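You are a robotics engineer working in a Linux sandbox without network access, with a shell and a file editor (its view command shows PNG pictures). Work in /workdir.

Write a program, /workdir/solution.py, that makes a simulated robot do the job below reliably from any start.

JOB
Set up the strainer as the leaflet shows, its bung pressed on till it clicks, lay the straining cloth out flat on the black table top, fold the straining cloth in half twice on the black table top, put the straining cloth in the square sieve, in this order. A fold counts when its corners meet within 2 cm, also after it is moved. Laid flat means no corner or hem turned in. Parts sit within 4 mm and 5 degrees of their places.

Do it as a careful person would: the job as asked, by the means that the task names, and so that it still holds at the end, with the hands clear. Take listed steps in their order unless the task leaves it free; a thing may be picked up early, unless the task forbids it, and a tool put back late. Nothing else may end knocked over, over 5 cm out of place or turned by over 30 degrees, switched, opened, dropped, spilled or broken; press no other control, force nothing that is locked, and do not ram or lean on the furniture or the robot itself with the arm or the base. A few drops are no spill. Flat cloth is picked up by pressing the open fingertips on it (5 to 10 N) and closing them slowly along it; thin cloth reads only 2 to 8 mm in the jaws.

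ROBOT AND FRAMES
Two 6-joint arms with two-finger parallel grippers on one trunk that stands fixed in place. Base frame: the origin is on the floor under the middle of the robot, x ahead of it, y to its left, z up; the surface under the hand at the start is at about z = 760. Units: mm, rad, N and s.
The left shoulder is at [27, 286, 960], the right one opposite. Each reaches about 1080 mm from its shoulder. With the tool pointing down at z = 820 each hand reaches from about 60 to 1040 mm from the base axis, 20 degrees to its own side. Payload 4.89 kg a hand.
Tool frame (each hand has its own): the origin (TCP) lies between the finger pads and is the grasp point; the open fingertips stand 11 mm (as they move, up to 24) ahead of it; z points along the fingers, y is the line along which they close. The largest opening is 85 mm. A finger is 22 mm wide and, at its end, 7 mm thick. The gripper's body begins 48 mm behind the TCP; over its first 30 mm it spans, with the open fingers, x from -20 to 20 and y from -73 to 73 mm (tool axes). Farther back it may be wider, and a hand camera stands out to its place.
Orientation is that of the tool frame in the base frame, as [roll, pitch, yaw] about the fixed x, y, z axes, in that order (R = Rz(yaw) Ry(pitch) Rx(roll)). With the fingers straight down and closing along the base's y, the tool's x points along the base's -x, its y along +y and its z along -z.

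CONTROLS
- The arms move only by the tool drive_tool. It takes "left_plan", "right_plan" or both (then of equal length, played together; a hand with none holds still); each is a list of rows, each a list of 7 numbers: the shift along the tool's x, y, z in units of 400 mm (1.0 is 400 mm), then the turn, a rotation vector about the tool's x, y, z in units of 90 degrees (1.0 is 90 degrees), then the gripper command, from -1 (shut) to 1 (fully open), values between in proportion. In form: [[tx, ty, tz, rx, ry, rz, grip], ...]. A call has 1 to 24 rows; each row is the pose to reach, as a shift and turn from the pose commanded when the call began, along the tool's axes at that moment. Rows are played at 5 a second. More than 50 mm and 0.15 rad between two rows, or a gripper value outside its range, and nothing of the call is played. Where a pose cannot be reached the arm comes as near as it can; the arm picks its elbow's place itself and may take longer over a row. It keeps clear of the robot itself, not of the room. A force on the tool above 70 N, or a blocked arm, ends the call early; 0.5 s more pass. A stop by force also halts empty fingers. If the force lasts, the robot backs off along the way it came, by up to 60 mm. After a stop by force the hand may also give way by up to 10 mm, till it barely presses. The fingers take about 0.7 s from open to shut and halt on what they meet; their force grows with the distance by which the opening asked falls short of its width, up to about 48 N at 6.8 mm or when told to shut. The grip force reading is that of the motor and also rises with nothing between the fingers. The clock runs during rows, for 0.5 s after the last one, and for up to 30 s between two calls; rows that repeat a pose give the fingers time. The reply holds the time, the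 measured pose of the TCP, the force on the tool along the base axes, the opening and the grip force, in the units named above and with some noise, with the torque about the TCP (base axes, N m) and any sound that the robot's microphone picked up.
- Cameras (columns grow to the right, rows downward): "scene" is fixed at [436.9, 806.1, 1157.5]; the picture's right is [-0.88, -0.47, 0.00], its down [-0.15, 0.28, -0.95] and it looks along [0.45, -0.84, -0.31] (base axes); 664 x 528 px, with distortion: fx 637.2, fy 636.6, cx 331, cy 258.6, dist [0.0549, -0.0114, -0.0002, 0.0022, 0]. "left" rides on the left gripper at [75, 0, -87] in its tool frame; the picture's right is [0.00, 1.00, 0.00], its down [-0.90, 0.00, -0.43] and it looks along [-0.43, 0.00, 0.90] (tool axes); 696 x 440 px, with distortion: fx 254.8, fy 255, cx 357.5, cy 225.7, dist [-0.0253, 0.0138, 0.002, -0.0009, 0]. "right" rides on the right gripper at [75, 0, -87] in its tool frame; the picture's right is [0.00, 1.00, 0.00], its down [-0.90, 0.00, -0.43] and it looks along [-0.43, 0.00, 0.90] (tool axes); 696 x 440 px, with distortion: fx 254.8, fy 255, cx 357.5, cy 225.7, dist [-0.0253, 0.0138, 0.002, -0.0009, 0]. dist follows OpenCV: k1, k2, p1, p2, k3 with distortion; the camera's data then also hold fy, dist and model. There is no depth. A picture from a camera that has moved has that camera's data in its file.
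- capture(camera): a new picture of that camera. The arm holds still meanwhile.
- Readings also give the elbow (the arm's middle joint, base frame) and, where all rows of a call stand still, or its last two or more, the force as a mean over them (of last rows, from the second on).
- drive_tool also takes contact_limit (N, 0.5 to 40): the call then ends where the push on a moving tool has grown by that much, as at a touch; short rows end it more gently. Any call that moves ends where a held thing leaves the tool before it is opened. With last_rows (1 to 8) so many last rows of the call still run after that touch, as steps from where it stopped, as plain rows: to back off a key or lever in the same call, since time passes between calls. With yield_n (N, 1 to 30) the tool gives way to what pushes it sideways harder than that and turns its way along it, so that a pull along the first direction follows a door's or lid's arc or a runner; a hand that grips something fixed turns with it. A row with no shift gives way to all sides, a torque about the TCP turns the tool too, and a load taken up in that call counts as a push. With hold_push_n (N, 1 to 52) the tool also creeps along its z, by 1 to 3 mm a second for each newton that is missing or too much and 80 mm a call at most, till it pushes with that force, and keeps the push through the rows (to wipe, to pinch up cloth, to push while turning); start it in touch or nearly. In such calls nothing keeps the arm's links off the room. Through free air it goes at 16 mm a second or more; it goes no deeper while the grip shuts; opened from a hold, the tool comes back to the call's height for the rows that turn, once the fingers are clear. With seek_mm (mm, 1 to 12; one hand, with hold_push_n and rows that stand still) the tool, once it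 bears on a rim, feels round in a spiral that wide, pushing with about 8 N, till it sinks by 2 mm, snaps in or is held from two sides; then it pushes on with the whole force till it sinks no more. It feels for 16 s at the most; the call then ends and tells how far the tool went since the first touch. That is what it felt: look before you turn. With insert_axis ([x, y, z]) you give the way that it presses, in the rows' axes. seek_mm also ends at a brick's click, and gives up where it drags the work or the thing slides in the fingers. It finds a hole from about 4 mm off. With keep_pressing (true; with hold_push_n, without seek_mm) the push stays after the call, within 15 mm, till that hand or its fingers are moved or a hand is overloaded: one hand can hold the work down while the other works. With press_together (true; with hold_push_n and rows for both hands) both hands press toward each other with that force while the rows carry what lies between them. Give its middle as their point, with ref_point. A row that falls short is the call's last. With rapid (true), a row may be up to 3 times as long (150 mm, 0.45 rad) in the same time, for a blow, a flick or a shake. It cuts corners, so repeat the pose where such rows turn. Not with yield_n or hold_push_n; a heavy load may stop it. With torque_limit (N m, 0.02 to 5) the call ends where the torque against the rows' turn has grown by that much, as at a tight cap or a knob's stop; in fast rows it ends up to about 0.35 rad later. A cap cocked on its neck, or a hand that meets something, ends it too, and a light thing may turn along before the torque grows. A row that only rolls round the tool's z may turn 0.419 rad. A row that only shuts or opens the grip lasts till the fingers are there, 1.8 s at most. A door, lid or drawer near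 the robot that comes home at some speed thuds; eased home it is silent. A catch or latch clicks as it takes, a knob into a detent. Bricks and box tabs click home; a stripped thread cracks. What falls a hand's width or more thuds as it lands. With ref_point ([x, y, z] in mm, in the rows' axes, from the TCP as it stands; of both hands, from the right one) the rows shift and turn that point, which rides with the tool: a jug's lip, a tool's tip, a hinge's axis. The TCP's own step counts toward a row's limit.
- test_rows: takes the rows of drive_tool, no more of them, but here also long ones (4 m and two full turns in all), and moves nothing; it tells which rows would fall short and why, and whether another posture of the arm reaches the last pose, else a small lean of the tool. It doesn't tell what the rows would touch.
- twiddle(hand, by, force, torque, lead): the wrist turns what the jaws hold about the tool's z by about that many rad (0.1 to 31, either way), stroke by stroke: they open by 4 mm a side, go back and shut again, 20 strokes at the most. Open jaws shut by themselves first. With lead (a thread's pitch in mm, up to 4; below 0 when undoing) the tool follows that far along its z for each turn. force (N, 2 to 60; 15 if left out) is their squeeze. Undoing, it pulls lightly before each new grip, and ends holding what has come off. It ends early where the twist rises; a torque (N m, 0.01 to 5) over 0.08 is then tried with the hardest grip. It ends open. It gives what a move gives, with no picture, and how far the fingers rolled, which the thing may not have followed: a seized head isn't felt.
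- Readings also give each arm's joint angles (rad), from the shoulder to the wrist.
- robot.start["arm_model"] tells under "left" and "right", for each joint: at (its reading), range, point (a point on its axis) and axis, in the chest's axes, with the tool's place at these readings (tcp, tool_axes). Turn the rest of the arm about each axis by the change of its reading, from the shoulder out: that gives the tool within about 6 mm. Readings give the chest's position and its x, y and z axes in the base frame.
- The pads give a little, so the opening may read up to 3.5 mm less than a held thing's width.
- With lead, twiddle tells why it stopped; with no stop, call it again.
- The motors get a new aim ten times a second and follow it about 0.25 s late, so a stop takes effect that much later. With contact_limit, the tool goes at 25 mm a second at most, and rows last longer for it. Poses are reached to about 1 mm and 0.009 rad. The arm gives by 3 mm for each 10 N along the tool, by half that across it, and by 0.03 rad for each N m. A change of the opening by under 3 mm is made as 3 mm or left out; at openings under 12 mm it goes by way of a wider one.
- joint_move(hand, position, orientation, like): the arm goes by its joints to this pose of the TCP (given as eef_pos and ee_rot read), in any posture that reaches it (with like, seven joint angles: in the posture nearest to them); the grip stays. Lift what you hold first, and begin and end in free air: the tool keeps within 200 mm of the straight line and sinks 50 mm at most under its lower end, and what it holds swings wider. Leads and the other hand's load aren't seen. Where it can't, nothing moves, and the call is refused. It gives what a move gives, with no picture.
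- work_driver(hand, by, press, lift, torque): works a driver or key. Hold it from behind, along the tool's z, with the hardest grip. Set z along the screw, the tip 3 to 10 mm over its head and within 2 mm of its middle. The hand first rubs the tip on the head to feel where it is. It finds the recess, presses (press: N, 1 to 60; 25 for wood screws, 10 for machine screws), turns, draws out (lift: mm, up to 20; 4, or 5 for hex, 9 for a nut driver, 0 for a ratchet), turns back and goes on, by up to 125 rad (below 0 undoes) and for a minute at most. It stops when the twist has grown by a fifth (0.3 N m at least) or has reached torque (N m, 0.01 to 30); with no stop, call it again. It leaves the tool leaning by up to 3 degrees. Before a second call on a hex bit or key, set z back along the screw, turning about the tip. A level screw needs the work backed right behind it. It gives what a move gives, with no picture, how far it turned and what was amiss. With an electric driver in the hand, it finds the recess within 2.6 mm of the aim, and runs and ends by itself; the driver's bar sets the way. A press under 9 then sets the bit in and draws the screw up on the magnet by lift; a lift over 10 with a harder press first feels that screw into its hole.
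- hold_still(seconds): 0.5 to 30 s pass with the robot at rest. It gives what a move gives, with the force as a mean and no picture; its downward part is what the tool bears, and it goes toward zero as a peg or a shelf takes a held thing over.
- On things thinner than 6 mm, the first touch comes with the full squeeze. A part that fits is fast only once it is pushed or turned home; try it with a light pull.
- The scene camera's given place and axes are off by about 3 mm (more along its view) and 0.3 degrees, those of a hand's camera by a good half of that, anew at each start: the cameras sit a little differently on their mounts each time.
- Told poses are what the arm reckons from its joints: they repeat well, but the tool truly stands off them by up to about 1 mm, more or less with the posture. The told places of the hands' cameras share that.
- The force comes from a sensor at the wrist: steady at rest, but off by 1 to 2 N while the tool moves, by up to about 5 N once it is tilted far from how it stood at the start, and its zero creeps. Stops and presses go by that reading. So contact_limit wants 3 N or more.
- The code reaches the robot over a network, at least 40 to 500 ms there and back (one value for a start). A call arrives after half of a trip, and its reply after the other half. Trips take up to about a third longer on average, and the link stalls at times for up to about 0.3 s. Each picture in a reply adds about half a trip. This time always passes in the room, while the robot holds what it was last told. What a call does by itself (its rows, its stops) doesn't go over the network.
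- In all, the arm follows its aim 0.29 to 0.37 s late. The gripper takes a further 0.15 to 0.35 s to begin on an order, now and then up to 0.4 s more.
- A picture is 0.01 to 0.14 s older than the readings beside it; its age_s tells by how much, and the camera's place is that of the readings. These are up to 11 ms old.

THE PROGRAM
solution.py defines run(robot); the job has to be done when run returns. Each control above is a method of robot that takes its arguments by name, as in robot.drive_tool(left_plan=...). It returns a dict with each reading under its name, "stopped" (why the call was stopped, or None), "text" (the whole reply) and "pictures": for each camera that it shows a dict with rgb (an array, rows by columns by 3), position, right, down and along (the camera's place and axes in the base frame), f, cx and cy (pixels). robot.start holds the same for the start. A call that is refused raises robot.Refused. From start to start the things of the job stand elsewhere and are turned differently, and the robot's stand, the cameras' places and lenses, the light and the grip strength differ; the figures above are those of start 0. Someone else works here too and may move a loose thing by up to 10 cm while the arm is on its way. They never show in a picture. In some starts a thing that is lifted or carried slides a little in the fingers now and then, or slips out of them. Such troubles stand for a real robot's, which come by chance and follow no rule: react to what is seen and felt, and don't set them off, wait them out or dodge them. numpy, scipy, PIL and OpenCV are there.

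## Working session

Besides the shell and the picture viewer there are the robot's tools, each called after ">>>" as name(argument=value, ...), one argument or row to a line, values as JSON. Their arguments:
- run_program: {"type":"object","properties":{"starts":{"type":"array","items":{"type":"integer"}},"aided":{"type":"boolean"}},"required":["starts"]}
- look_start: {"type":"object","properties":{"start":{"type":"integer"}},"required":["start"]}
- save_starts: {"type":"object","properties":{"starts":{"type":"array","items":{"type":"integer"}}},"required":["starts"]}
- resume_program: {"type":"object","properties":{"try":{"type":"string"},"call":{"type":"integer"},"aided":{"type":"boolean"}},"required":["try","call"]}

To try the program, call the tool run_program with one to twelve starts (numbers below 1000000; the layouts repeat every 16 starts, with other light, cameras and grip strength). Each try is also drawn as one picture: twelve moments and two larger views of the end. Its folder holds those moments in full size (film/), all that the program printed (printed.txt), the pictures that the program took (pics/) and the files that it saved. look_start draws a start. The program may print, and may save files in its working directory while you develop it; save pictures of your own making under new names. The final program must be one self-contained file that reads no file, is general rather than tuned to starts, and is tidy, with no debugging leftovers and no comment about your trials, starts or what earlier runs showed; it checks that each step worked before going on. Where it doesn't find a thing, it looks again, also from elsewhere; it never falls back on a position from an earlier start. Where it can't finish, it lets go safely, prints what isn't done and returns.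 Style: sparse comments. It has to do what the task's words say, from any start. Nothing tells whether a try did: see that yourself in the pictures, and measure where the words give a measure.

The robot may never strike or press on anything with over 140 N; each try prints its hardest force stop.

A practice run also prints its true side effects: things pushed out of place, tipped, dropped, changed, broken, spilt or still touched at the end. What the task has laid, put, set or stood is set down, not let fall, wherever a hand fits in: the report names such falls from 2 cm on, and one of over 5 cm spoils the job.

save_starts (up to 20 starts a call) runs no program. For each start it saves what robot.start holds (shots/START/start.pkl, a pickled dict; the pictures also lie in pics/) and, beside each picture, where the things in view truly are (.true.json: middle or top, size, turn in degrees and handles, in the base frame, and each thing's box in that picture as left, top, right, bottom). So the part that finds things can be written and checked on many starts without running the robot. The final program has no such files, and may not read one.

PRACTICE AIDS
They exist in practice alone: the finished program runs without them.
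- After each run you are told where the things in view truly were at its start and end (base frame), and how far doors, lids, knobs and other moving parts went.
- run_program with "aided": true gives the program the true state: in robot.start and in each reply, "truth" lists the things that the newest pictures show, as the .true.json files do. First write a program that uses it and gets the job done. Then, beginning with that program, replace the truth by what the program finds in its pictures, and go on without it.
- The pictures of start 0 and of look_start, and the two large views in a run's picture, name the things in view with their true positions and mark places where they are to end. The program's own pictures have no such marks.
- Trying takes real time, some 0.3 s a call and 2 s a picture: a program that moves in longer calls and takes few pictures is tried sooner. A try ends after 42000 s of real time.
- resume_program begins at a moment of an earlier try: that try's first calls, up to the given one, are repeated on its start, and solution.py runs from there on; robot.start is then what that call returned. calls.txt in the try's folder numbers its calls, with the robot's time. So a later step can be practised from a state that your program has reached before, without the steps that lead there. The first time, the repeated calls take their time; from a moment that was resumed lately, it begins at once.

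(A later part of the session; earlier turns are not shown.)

View /workdir/tmp/a.png

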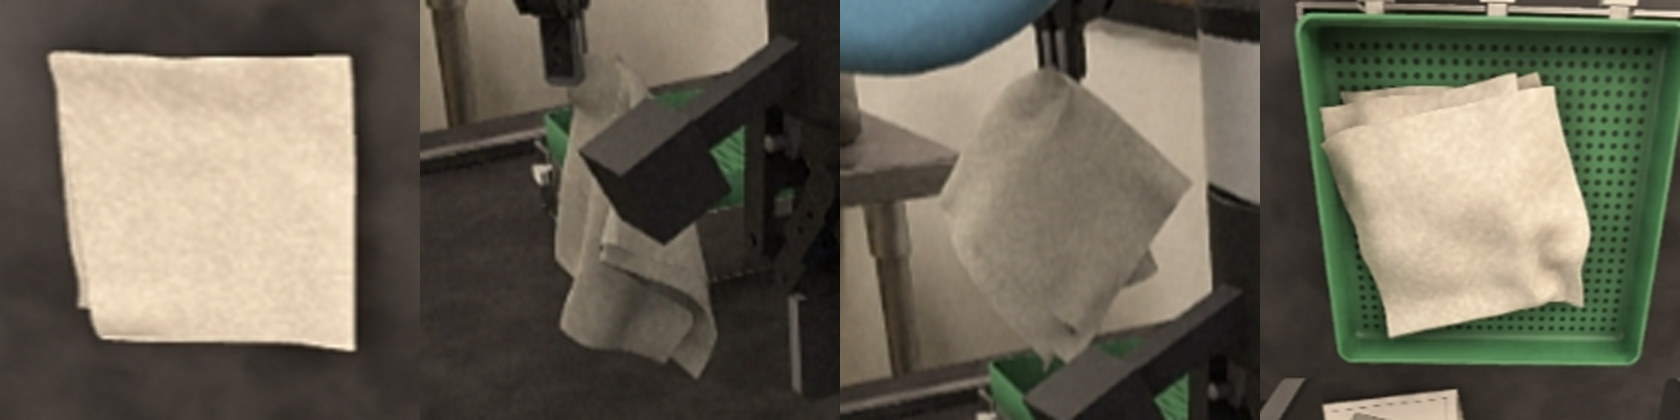

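```bash
cd /workdir; ls -d runs/02[2-9]* runs/03[4-7]*; for d in runs/02[5-8]*; do echo == $d; sed -n '/^def main/,$p' $d/solution.py | head -32 | cut -c1-190; cat $d/log.txt 2>/dev/null | cut -c1-170 | tail -8;  done | head -150
```

```text
runs/022_start17
runs/023_start17
runs/024_start17
runs/025_start17
runs/026_start17
runs/027_start17
runs/028_start17
runs/029_start17
runs/034_start17
runs/035_start17
runs/036_start17
runs/037_start1
== runs/025_start17
def main(robot):
    _S["cloth"] = True
    job = X(robot); a = job.arms
    K = job.corners("start")
    a.park("left")
    if VAR == 1:
        o = toward(np.radians(-46)); q = np.array([552., 72, 0]) - o * 26; g = 72; L = 200; half = 112; inset = 26; yaw = np.radians(-36)
    else:
        o = toward(np.radians(-91)); q = np.array([470., 70, 0]) - o * 6; g = 40; L = 150; half = 80; inset = 6; yaw = np.radians(-81)
    R = down(bearing(o))
    grip = {"right": (q, R, g)}
    job.approach(grip)
    if not job.pinch(grip): raise Mishap("empty")
    p = a.pos("right")
    a.move_all({"right": [(p - o * 30 + UP * 60,), (p - o * L * 0.7 + UP * (L + 60),)]}, 15.0)
    job.corners("mid")
    o = toward(yaw); R = down(yaw)
    c = np.array([766., -334, 772])
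    a.move("right", c - o * (half - 20) + UP * (L + 60), R, step=25.0)
    job.corners("laid")
    e = c + o * (half - inset)
    a.move_all({"right": [(c - o * (half - 20) + UP * (L + 30),), (e - o * 12 + UP * 55,), (e + UP * 32,)]}, 10.0)
    job.corners("laid")
    a.move("right", a.pos("right") - UP * 15, step=4.0, contact_limit=4)
    p = a.pos("right")
    a.play({"right": [(p + R[:, 0] * 0.3 * (k % 2), R, x) for k, x in enumerate((0, 0, 0, *np.arange(13, 41, 4), 40, 40, 40))]}, hold_push_n=3)
    a.move("right", a.pos("right") + UP * 80, step=15.0)
    K = job.over("fold2", [756, -334], "right", height=260)
    gaps(K, [(0, 2), (1, 2), (3, 2)])
[9 447s p2]    truth [[396, 271, 893], [366, 263, 911], [404, 258, 864], [389, 265, 874]] 1060.0 0.11 [35 60 19 21]
[10 452s p2] == laid
[11 452s p3]    truth [[639, -204, 875], [606, -215, 895], [649, -217, 845], [632, -215, 855]] 1041.0 0.12 [40 65 19 23]
[13 460s p3] == laid
[14 460s p4]    truth [[698, -272, 778], [684, -302, 786], [688, -267, 776], [683, -281, 784]] 817.0 0.2 [34 36 16 18]
[18 470s p4] == fold2
[19 470s p5]    truth [[697, -272, 778], [685, -301, 785], [686, -269, 775], [684, -282, 784]] 811.0 0.22 [32 33 15 17]
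[19 470s p5] GAPS [[11, -3, 3], [-1, -32, 10], [-2, -13, 9]]
== runs/026_start17
def main(robot):
    _S["cloth"] = True
    job = X(robot); a = job.arms
    K = job.corners("start")
    a.park("left")
    if VAR == 1:
        o = toward(np.radians(-46)); q = np.array([552., 72, 0]) - o * 26; g = 72; L = 200; half = 112; inset = 26; yaw = np.radians(-36)
    else:
        o = toward(np.radians(-91)); q = np.array([470., 70, 0]) - o * 6; g = 40; L = 150; half = 80; inset = 6; yaw = np.radians(-81)
    R = down(bearing(o))
    grip = {"right": (q, R, g)}
    job.approach(grip)
    if not job.pinch(grip): raise Mishap("empty")
    p = a.pos("right")
    a.move_all({"right": [(p - o * 30 + UP * 60,), (p - o * L * 0.7 + UP * (L + 60),)]}, 15.0)
    job.corners("mid")
    o = toward(yaw); R = down(yaw)
    c = np.array([766., -334, 772])
    a.move("right", c - o * (half - 20) + UP * (L + 60), R, step=25.0)
    job.corners("laid")
    e = c + o * (half - inset)
    a.move_all({"right": [(c - o * (half - 20) + UP * (L + 30),), (e - o * 12 + UP * 55,), (e + UP * 32,)]}, 10.0)
    job.corners("laid")
    a.move("right", a.pos("right") - UP * 15, step=4.0, contact_limit=4)
    p = a.pos("right")
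    a.play({"right": [(p + R[:, 0] * 0.3 * (k % 2), R, x) for k, x in enumerate((0, 0, 0, *np.arange(13, 41, 4), 40, 40, 40))]}, hold_push_n=3)
    a.move("right", a.pos("right") + UP * 80, step=15.0)
    K = job.over("fold2", [756, -334], "right", height=260)
    gaps(K, [(0, 2), (1, 2), (3, 2)])
[9 428s p2]    truth [[462, 246, 762], [414, 225, 882], [439, 142, 811], [499, 214, 769]] 993.0 0.12 [130 112 102  49]
[10 433s p2] == laid
[11 433s p3]    truth [[720, -127, 774], [695, -247, 861], [740, -225, 798], [716, -134, 771]] 974.0 0.16 [150  80  97   8]
[12 439s p3] == laid
[13 439s p4]    truth [[746, -162, 773], [688, -318, 791], [737, -252, 775], [741, -158, 780]] 819.0 0.26 [167  83  94   9]
[17 450s p4] == fold2
[18 450s p5]    truth [[746, -162, 773], [685, -312, 789], [734, -249, 775], [741, -158, 780]] 820.0 0.26 [162  81  91   9]
[18 450s p5] GAPS [[12, 87, -2], [-49, -63, 14], [7, 91, 5]]
== runs/027_start17
def main(robot):
    _S["cloth"] = True
    job = X(robot); a = job.arms
    K = job.corners("start")
    a.park("left")
    R = down(0)
    for x in (408, 470, 530):
        a.travel("right", [x, 175, TABLE + 24 + 40], R, 0.0)
        if VAR == 1:
            a.move("right", [x, 175, TABLE + 24 + 10], step=10.0, contact_limit=4)
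            print("sweep from", a.pos("right"), a.force("right"))
            a.move("right", a.pos("right") + [0, 58, 0], step=6.0)
        else:
            a.move("right", [x, 195, TABLE + 24 + 30], step=10.0)
            a.move("right", [x, 195, TABLE + 24], step=4.0, contact_limit=3)
            p = a.pos("right")
            print("wipe from", a.pos("right"), a.force("right"))
            a.play({"right": [(p + [0, y, 0], R, 0.0) for y in np.arange(0, 31, 3.)]}, hold_push_n=2)
        a.move("right", a.pos("right") + UP * 40, step=20.0)
        K = job.corners("s")
    a.move("right", [470, 140, TABLE + 180], R, 85.0)
    K = job.corners("fold2", "right")
    if VAR == 1:
        o = toward(np.radians(-46)); q = np.array([552., 72, 0]) - o * 24; g = 68; L = 200; half = 112; inset = 24; yaw = np.radians(-36); R = down(bearing(o)); flip = 0
    else:
        o = toward(np.radians(134)); q = K.mean(0) - o * 28; g = 76; L = 200; half = 112; inset = 28; yaw = np.radians(144); R = down(bearing(-o)); flip = np.pi
    grip = {"right": (q, R, g)}
    job.approach(grip)
    if not job.pinch(grip): raise Mishap("empty")
    p = a.pos("right")
    a.move_all({"right": [(p - o * 30 + UP * 60,), (p - o * L * 0.7 + UP * (L + 60),)]}, 15.0)
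    job.corners("mid")
[23 453s p5] pinch right [534.8  90.1 784.6] 1.7 49.0 [-2.3  0.4  8. ]
[25 459s p5] == mid
[26 459s p6]    truth [[403, 249, 851], [386, 266, 861], [412, 240, 828], [400, 250, 844]] 1042.0 0.11 [26 49 22  7]
[29 473s p6] == laid
[30 473s p7]    truth [[688, -244, 804], [683, -257, 807], [680, -246, 796], [679, -251, 803]] 807.0 0.24 [14 15  8 11]
[34 483s p7] == fold2
[35 483s p8]    truth [[687, -245, 800], [682, -256, 801], [680, -246, 792], [678, -250, 798]] 801.0 0.25 [12 13  7 10]
[35 483s p8] GAPS [[7, 1, 8], [2, -10, 9], [-2, -4, 6]]
== runs/028_start17
def main(robot):
    _S["cloth"] = True
    job = X(robot); a = job.arms
    K = job.corners("start")
    a.park("left")
    R = down(0)
    for x in (408, 470, 530):
        a.travel("right", [x, 175, TABLE + 24 + 40], R, 0.0)
        if VAR == 1:
            a.move("right", [x, 175, TABLE + 24 + 10], step=10.0, contact_limit=4)
            print("sweep from", a.pos("right"), a.force("right"))
            a.move("right", a.pos("right") + [0, 58, 0], step=6.0)
        else:
            a.move("right", [x, 195, TABLE + 24 + 30], step=10.0)
            a.move("right", [x, 195, TABLE + 24], step=4.0, contact_limit=3)
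            p = a.pos("right")
            print("wipe from", a.pos("right"), a.force("right"))
            a.play({"right": [(p + [0, y, 0], R, 0.0) for y in np.arange(0, 31, 3.)]}, hold_push_n=2)
        a.move("right", a.pos("right") + UP * 40, step=20.0)
        K = job.corners("s")
    a.move("right", [470, 140, TABLE + 180], R, 85.0)
    K = job.corners("fold2", "right")
    if VAR == 1:
        o = toward(np.radians(-46)); q = np.array([552., 72, 0]) - o * 24; g = 68; L = 200; half = 112; inset = 24; yaw = np.radians(-36); R = down(bearing(o)); flip = 0
    else:
        o = toward(np.radians(134)); q = K.mean(0) - o * 28; g = 76; L = 200; half = 112; inset = 28; yaw = np.radians(144); R = down(bearing(-o)); flip = np.pi
    grip = {"right": (q, R, g)}
    job.approach(grip)
    if not job.pinch(grip): raise Mishap("empty")
    p = a.pos("right")
    a.move_all({"right": [(p - o * 30 + UP * 60,), (p - o * L * 0.7 + UP * (L + 60),)]}, 15.0)
    job.corners("mid")
```

```bash
cd /workdir; ls dev; wc -l dev/*.py
```

```text
a_head.py
b_view.py
base0.py
c_parts.py
cam0.py
chain.py
d_table.py
e_arms.py
exp1.py
f_strainer.py
free.py
g_outline.py
h_cloth.py
hang.py
lg
m1.py
m10.py
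m11.py
m12.py
m13.py
m2.py
m3.py
m4.py
m5.py
m6.py
m7.py
m8.py
m9.py
mk.sh
mont.py
old_exp0.py
py
st.py
stdata.py
t.py
v1.py
v2.py
v3.py
z_dev.py
    99 dev/a_head.py
   193 dev/b_view.py
    81 dev/base0.py
   283 dev/c_parts.py
    36 dev/cam0.py
    32 dev/chain.py
   118 dev/d_table.py
   236 dev/e_arms.py
   154 dev/exp1.py
   719 dev/f_strainer.py
    21 dev/free.py
   119 dev/g_outline.py
   465 dev/h_cloth.py
    28 dev/hang.py
     4 dev/m1.py
    16 dev/m10.py
    39 dev/m11.py
    16 dev/m12.py
    36 dev/m13.py
    13 dev/m2.py
    24 dev/m3.py
    45 dev/m4.py
    39 dev/m5.py
    18 dev/m6.py
    22 dev/m7.py
     7 dev/m8.py
     5 dev/m9.py
    15 dev/mont.py
    53 dev/old_exp0.py
    25 dev/st.py
    11 dev/stdata.py
    94 dev/t.py
     1 dev/v1.py
     1 dev/v2.py
     1 dev/v3.py
    68 dev/z_dev.py
  3137 total
```

```bash
cd /workdir/dev; cat a_head.py b_view.py
```

```text
"""Sets up the strainer, then spreads the straining cloth, folds it twice and puts it in the sieve."""
import itertools
from contextlib import suppress
from dataclasses import dataclass

import cv2
import numpy as np
from scipy import ndimage
from scipy.optimize import least_squares
from scipy.spatial.transform import Rotation

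TABLE, TABLE_DEPTH = 760.0, 800.0
HANDS = ("left", "right")
OTHER = {"left": "right", "right": "left"}
UP = np.array([0.0, 0.0, 1.0])
ARM_GAP = 30.0
CAMERA_AT = np.array([75.0, 0.0, -87.0])
CAMERA_AXES = np.array([[0.0, 1.0, 0.0], [-0.9026, 0.0, -0.4305], [-0.4305, 0.0, 0.9026]])

PAN_SIDE, PAN_HEIGHT = 221.0, 60.0
NOTCHES, NOTCH_WIDTH, NOTCH_FLOOR = (-70.0, 0.0, 70.0), 13.4, 38.0
NIPPLE_TOP = 19.0
BAR_LENGTH, BAR_WIDTH, BAR_HEIGHT, HEAD_LENGTH, HEAD_WIDTH = 241.0, 11.0, 10.5, 8.0, 20.0
SIEVE_SIDE, SIEVE_HEIGHT, SIEVE_WALL, SIEVE_BITE = 208.0, 36.0, 4.0, 20.0
CLOTH_SIDE, CLOTH_HEAP = 312.0, 75.0
BUNG_SIZE, BUNG_SEAT = 24.0, 18.5
BOARD_HEIGHT, RAIL_HEIGHT = 8.0, 16.0
BAR_ON_RAILS = TABLE + RAIL_HEIGHT + BAR_HEIGHT / 2


class GiveUp(Exception):
    """The job can't go on."""


class Mishap(Exception):
    """A step went wrong; it may be tried again after a new look."""


class PanMoved(Mishap):
    pass


class Slipped(Mishap):
    pass


# ---------------------------------------------------------------- geometry

def wrap(a, period=2 * np.pi):
    return (a + period / 2) % period - period / 2


def unit(v):
    return np.asarray(v, float) / max(np.linalg.norm(v), 1e-9)


def norm(v):
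    return float(np.linalg.norm(v))


def bearing(v):
    return float(np.arctan2(v[1], v[0]))


def toward(a):
    return np.array([np.cos(a), np.sin(a), 0.0])


def at(xy, z):
    return np.array([xy[0], xy[1], z], float)


def turn(rotvec):
    return Rotation.from_rotvec(rotvec).as_matrix()


def down(heading=0.0, lean=0.0, roll=0.0):
    """Fingers down with the camera behind them as seen along the heading.

    lean points the fingers along the heading, roll points them to its left."""
    return turn(UP * heading) @ turn([roll, 0, 0]) @ turn([0, -lean, 0]) @ np.diag([-1.0, 1.0, -1.0])


def heading_of(R):
    return bearing(R[:, 1]) - np.pi / 2


def tip_length(opening):
    return float(np.interp(opening, [0, 20, 40, 60, 85], [24.2, 24.2, 22.7, 19.0, 11.0]))


def square(centre, yaw, side, other=None):
    half = np.array([[1, 1], [-1, 1], [-1, -1], [1, -1]]) * [side / 2, (other or side) / 2]
    return np.asarray(centre, float)[:2] + half @ turn(UP * yaw)[:2, :2].T


def box_corners(x, y, z):
    return np.array([[a, b, c] for a in x for b in y for c in z], float)


# ---------------------------------------------------------------- pictures

class View:
    """A picture, its camera, and the pixels that the gripper doesn't hide."""

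    def __init__(self, pic, opening=None, mount=None):
        self.rgb = np.ascontiguousarray(pic["rgb"])
        u, _, vt = np.linalg.svd(np.array([pic["right"], pic["down"], pic["along"]], float))
        self.told = np.array(pic["position"], float), u @ vt
        self.K = np.array([[pic["f"], 0, pic["cx"]], [0, pic.get("fy", pic["f"]), pic["cy"]], [0, 0, 1.0]])
        self.dist = np.array(pic.get("dist", np.zeros(5)), float)
        self.remount(np.zeros(6) if mount is None else mount)
        self.clear = np.full(self.rgb.shape[:2], 255, np.uint8)
        self.clear[:3] = self.clear[-3:] = self.clear[:, :3] = self.clear[:, -3:] = 0
        if opening is not None:
            self.tool = self.told[1].T @ CAMERA_AXES
            self.tcp = self.told[0] - self.tool @ CAMERA_AT
            self.hide_gripper(opening)
        self.colour = self.balanced()
        self.grey = self.colour.mean(2)

    def remount(self, mount):
        """Applies the camera's mounting error: a shift and a turn in its own axes."""
        pos, axes = self.told
        self.pos, self.axes = pos + mount[:3] @ axes, turn(mount[3:]) @ axes

    def hide(self, points, margin=9):
        hull = cv2.convexHull(np.clip(self.project(points), -2000, 2000).astype(np.int32))
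        cv2.fillConvexPoly(self.clear, hull, 0)
        cv2.polylines(self.clear, [hull], True, 0, 2 * margin)

    def hide_gripper(self, opening):
        w, tip = opening / 2, tip_length(opening)
        for s in (-1, 1):
            pad = box_corners((-11, 11), (s * w, s * (w + 8)), (tip, tip - 38))
            back = box_corners((-13, 13), (s * (w + 2), s * (w + 18)), (tip - 22, tip - 48))
            joint = box_corners((-18, 18), (s * (w + 2), s * (w + 34)), (tip - 44, tip - 52))
            root = box_corners((-18, 18), (s * 10, s * 68), (-78,))
            for part in (pad, back, np.vstack([joint, root])):
                self.hide(self.tcp + part @ self.tool.T)
        self.hide(self.tcp + box_corners((-30, 25), (-30, 30), (-66, -90)) @ self.tool.T)
        if opening < 30:
            self.hide(self.tcp + box_corners((-18, 18), (-20, 20), (-26, -60)) @ self.tool.T)

    def balanced(self):
        """The picture with the table's grey made neutral."""
        img = self.rgb.astype(np.float32)
        px = cv2.blur(img, (5, 5))[::4, ::4][self.clear[::4, ::4] > 0] + 1
        ratio = np.log(px / px.mean(1, keepdims=True))
        level = px.mean(1)
        plain = (np.ptp(ratio, axis=1) < 0.45) & (level > 25) & (level < np.percentile(level, 70))
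        cast = np.median(ratio[plain], axis=0) if plain.sum() > 50 else np.zeros(3)
        return img * np.exp(-cast).astype(np.float32)

    def project(self, points):
        c = (np.asarray(points, float) - self.pos) @ self.axes.T
        depth = np.maximum(c[..., 2], 1e-3)
        x, y = np.clip(c[..., 0] / depth, -4, 4), np.clip(c[..., 1] / depth, -4, 4)
        k1, k2, p1, p2, k3 = self.dist
        r2 = np.minimum(x * x + y * y, 3.2)
        gain = 1 + r2 * (k1 + r2 * (k2 + r2 * k3))
        u = x * gain + 2 * p1 * x * y + p2 * (r2 + 2 * x * x)
        v = y * gain + p1 * (r2 + 2 * y * y) + 2 * p2 * x * y
        return np.stack([self.K[0, 0] * u + self.K[0, 2], self.K[1, 1] * v + self.K[1, 2]], -1)

    def rays(self, px):
        px = np.asarray(px, float)
        flat = cv2.undistortPoints(px.reshape(-1, 1, 2), self.K, self.dist).reshape(-1, 2)
        d = np.c_[flat, np.ones(len(flat))] @ self.axes
        return (d / np.linalg.norm(d, axis=1, keepdims=True)).reshape(*px.shape[:-1], 3)

    def on_plane(self, px, z):
        d = self.rays(px)
        return self.pos + d * ((z - self.pos[2]) / np.minimum(d[..., 2:], -1e-3))

    def pick(self, image, px):
        px = np.asarray(px, np.float32)
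        flat = px if px.ndim == 3 else px.reshape(1, -1, 2)
        out = cv2.remap(image, flat[..., 0], flat[..., 1], cv2.INTER_LINEAR)
        return out if px.ndim == 3 else out[0]

    def sample(self, image, points):
        return self.pick(image, self.project(points))

    def sees(self, points):
        return self.sample(self.clear, points) > 250

    def tint(self, channel):
        """How far one colour stands above the other two, as a share of the brightness."""
        img = cv2.GaussianBlur(self.colour, (0, 0), 0.7)
        return (img[..., channel] - np.delete(img, channel, 2).max(2)) / (img.max(2) + 15)


class Grid:
    """A raster over the table: rows run along x, columns along y."""

    def __init__(self, low, high, step):
        self.low, self.step = np.array(low[:2], float), step
        self.shape = tuple(int(n) for n in np.ceil((np.array(high[:2]) - self.low) / step))
        self.xy = self.low + step * np.stack(np.indices(self.shape), -1)

    def plane(self, z):
        return np.dstack([self.xy, np.full(self.shape, z)])

    def cell(self, xy):
        return (np.asarray(xy, float)[..., :2] - self.low) / self.step

    def place(self, cell):
        return self.low + self.step * np.asarray(cell, float)

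    def value(self, image, xy, outside=0):
        cells = np.moveaxis(np.atleast_2d(self.cell(xy)), -1, 0)
        return ndimage.map_coordinates(image, cells, order=0, cval=outside)

    def polygon(self, corners):
        mask = np.zeros(self.shape, np.uint8)
        cv2.fillPoly(mask, [np.round(self.cell(corners)[:, ::-1] * 16).astype(np.int32)], 1, shift=4)
        return mask > 0


def blobs(mask, least):
    """The mask's connected parts of at least so many pixels, the largest first."""
    count, labels, stats, _ = cv2.connectedComponentsWithStats(mask.astype(np.uint8))
    order = sorted(range(1, count), key=lambda i: -stats[i, cv2.CC_STAT_AREA])
    return [labels == i for i in order if stats[i, cv2.CC_STAT_AREA] >= least]


def disc(radius):
    return cv2.getStructuringElement(cv2.MORPH_ELLIPSE, (2 * int(radius) + 1,) * 2)


def morph(mask, how, radius):
    return cv2.morphologyEx(mask.astype(np.uint8), how, disc(radius)) > 0


def find_edges(view, image, points, outward, reach):
    """For outline points: where the image falls off most steeply going outward, within reach pixels."""
    px = view.project(points)
    normal = view.project(points + outward) - px
    along = view.project(points + np.cross(UP, outward)) - px
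    along /= np.linalg.norm(along, axis=1, keepdims=True) + 1e-9
    normal -= along * (normal * along).sum(1, keepdims=True)
    normal /= np.linalg.norm(normal, axis=1, keepdims=True) + 1e-9
    steps = np.arange(-reach - 1, reach + 1.01, 0.25)
    line = px[:, None] + steps[:, None] * normal[:, None]
    profile = sum(view.pick(image, line + k * along[:, None]) for k in (-1.5, -0.5, 0.5, 1.5)) / 4
    fall = -ndimage.gaussian_filter1d(profile, 2.5, axis=1, order=1, mode="nearest") * 4
    best = 4 + np.argmax(fall[:, 4:-4] * (1 - 0.4 * (steps[4:-4] / reach) ** 2), axis=1)
    rows = np.arange(len(px))
    for _ in range(3):
        best = np.clip(best + np.argmax([fall[rows, best + k] for k in (-1, 0, 1)], axis=0) - 1, 1, len(steps) - 2)
    a, b, c = (fall[rows, best + k] for k in (-1, 0, 1))
    offset = steps[best] + 0.25 * np.clip(0.5 * (a - c) / np.minimum(a - 2 * b + c, -1e-9), -1, 1)
    seen = view.pick(view.clear, line).min(1) > 250
    return px + offset[:, None] * normal, normal, np.where(seen, b, np.nan)


def fit_outline(views, images, outline, start, spread, least, reaches, mount=None):
    """Fits outline(pose, view) -> (points, outward) to the pictures; with mount, the camera's place too.

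    Returns the pose, the mount, and the share of the visible outline that lies on an edge."""
    n = len(start)
    # The last unknown is the number of pixels by which blur widens the outline.
    prior = np.r_[start, [] if mount is None else np.zeros(6), 0.0]
    spread = np.r_[spread, [] if mount is None else [2.5, 2.5, 4.0, 0.004, 0.004, 0.004], 0.4]
    x, share = np.r_[start, [] if mount is None else mount, 0.0], 0.0

    def misses(x):
        out = []
        for view, (px, normal, use) in zip(views, found):
            if mount is not None:
                view.remount(x[n:-1])
            out.append(((view.project(outline(x[:n], view)[0][use]) - px[use]) * normal[use]).sum(1))
        return np.concatenate(out) + x[-1]

    def cost(x):
        r = misses(x) / scale
        return np.r_[0.5 * np.sign(r) * np.sqrt(np.log1p(r * r)), (x - prior) / spread]

    for reach in reaches:
        found, visible = [], 0
        for view, image in zip(views, images):
            px, normal, strength = find_edges(view, image, *outline(x[:n], view), reach)
            found.append((px, normal, np.nan_to_num(strength) > least))
            visible += np.isfinite(strength).sum()
        if sum(use.sum() for _, _, use in found) < 15:
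            return x[:n], x[n:-1], 0.0
        scale = max(0.3, reach / 6)
        x = least_squares(cost, x, x_scale=spread, max_nfev=25).x
        share = (np.abs(misses(x)) < 1.0).sum() / visible
    _S["grow"] = x[-1]
    return x[:n], x[n:-1], share
```

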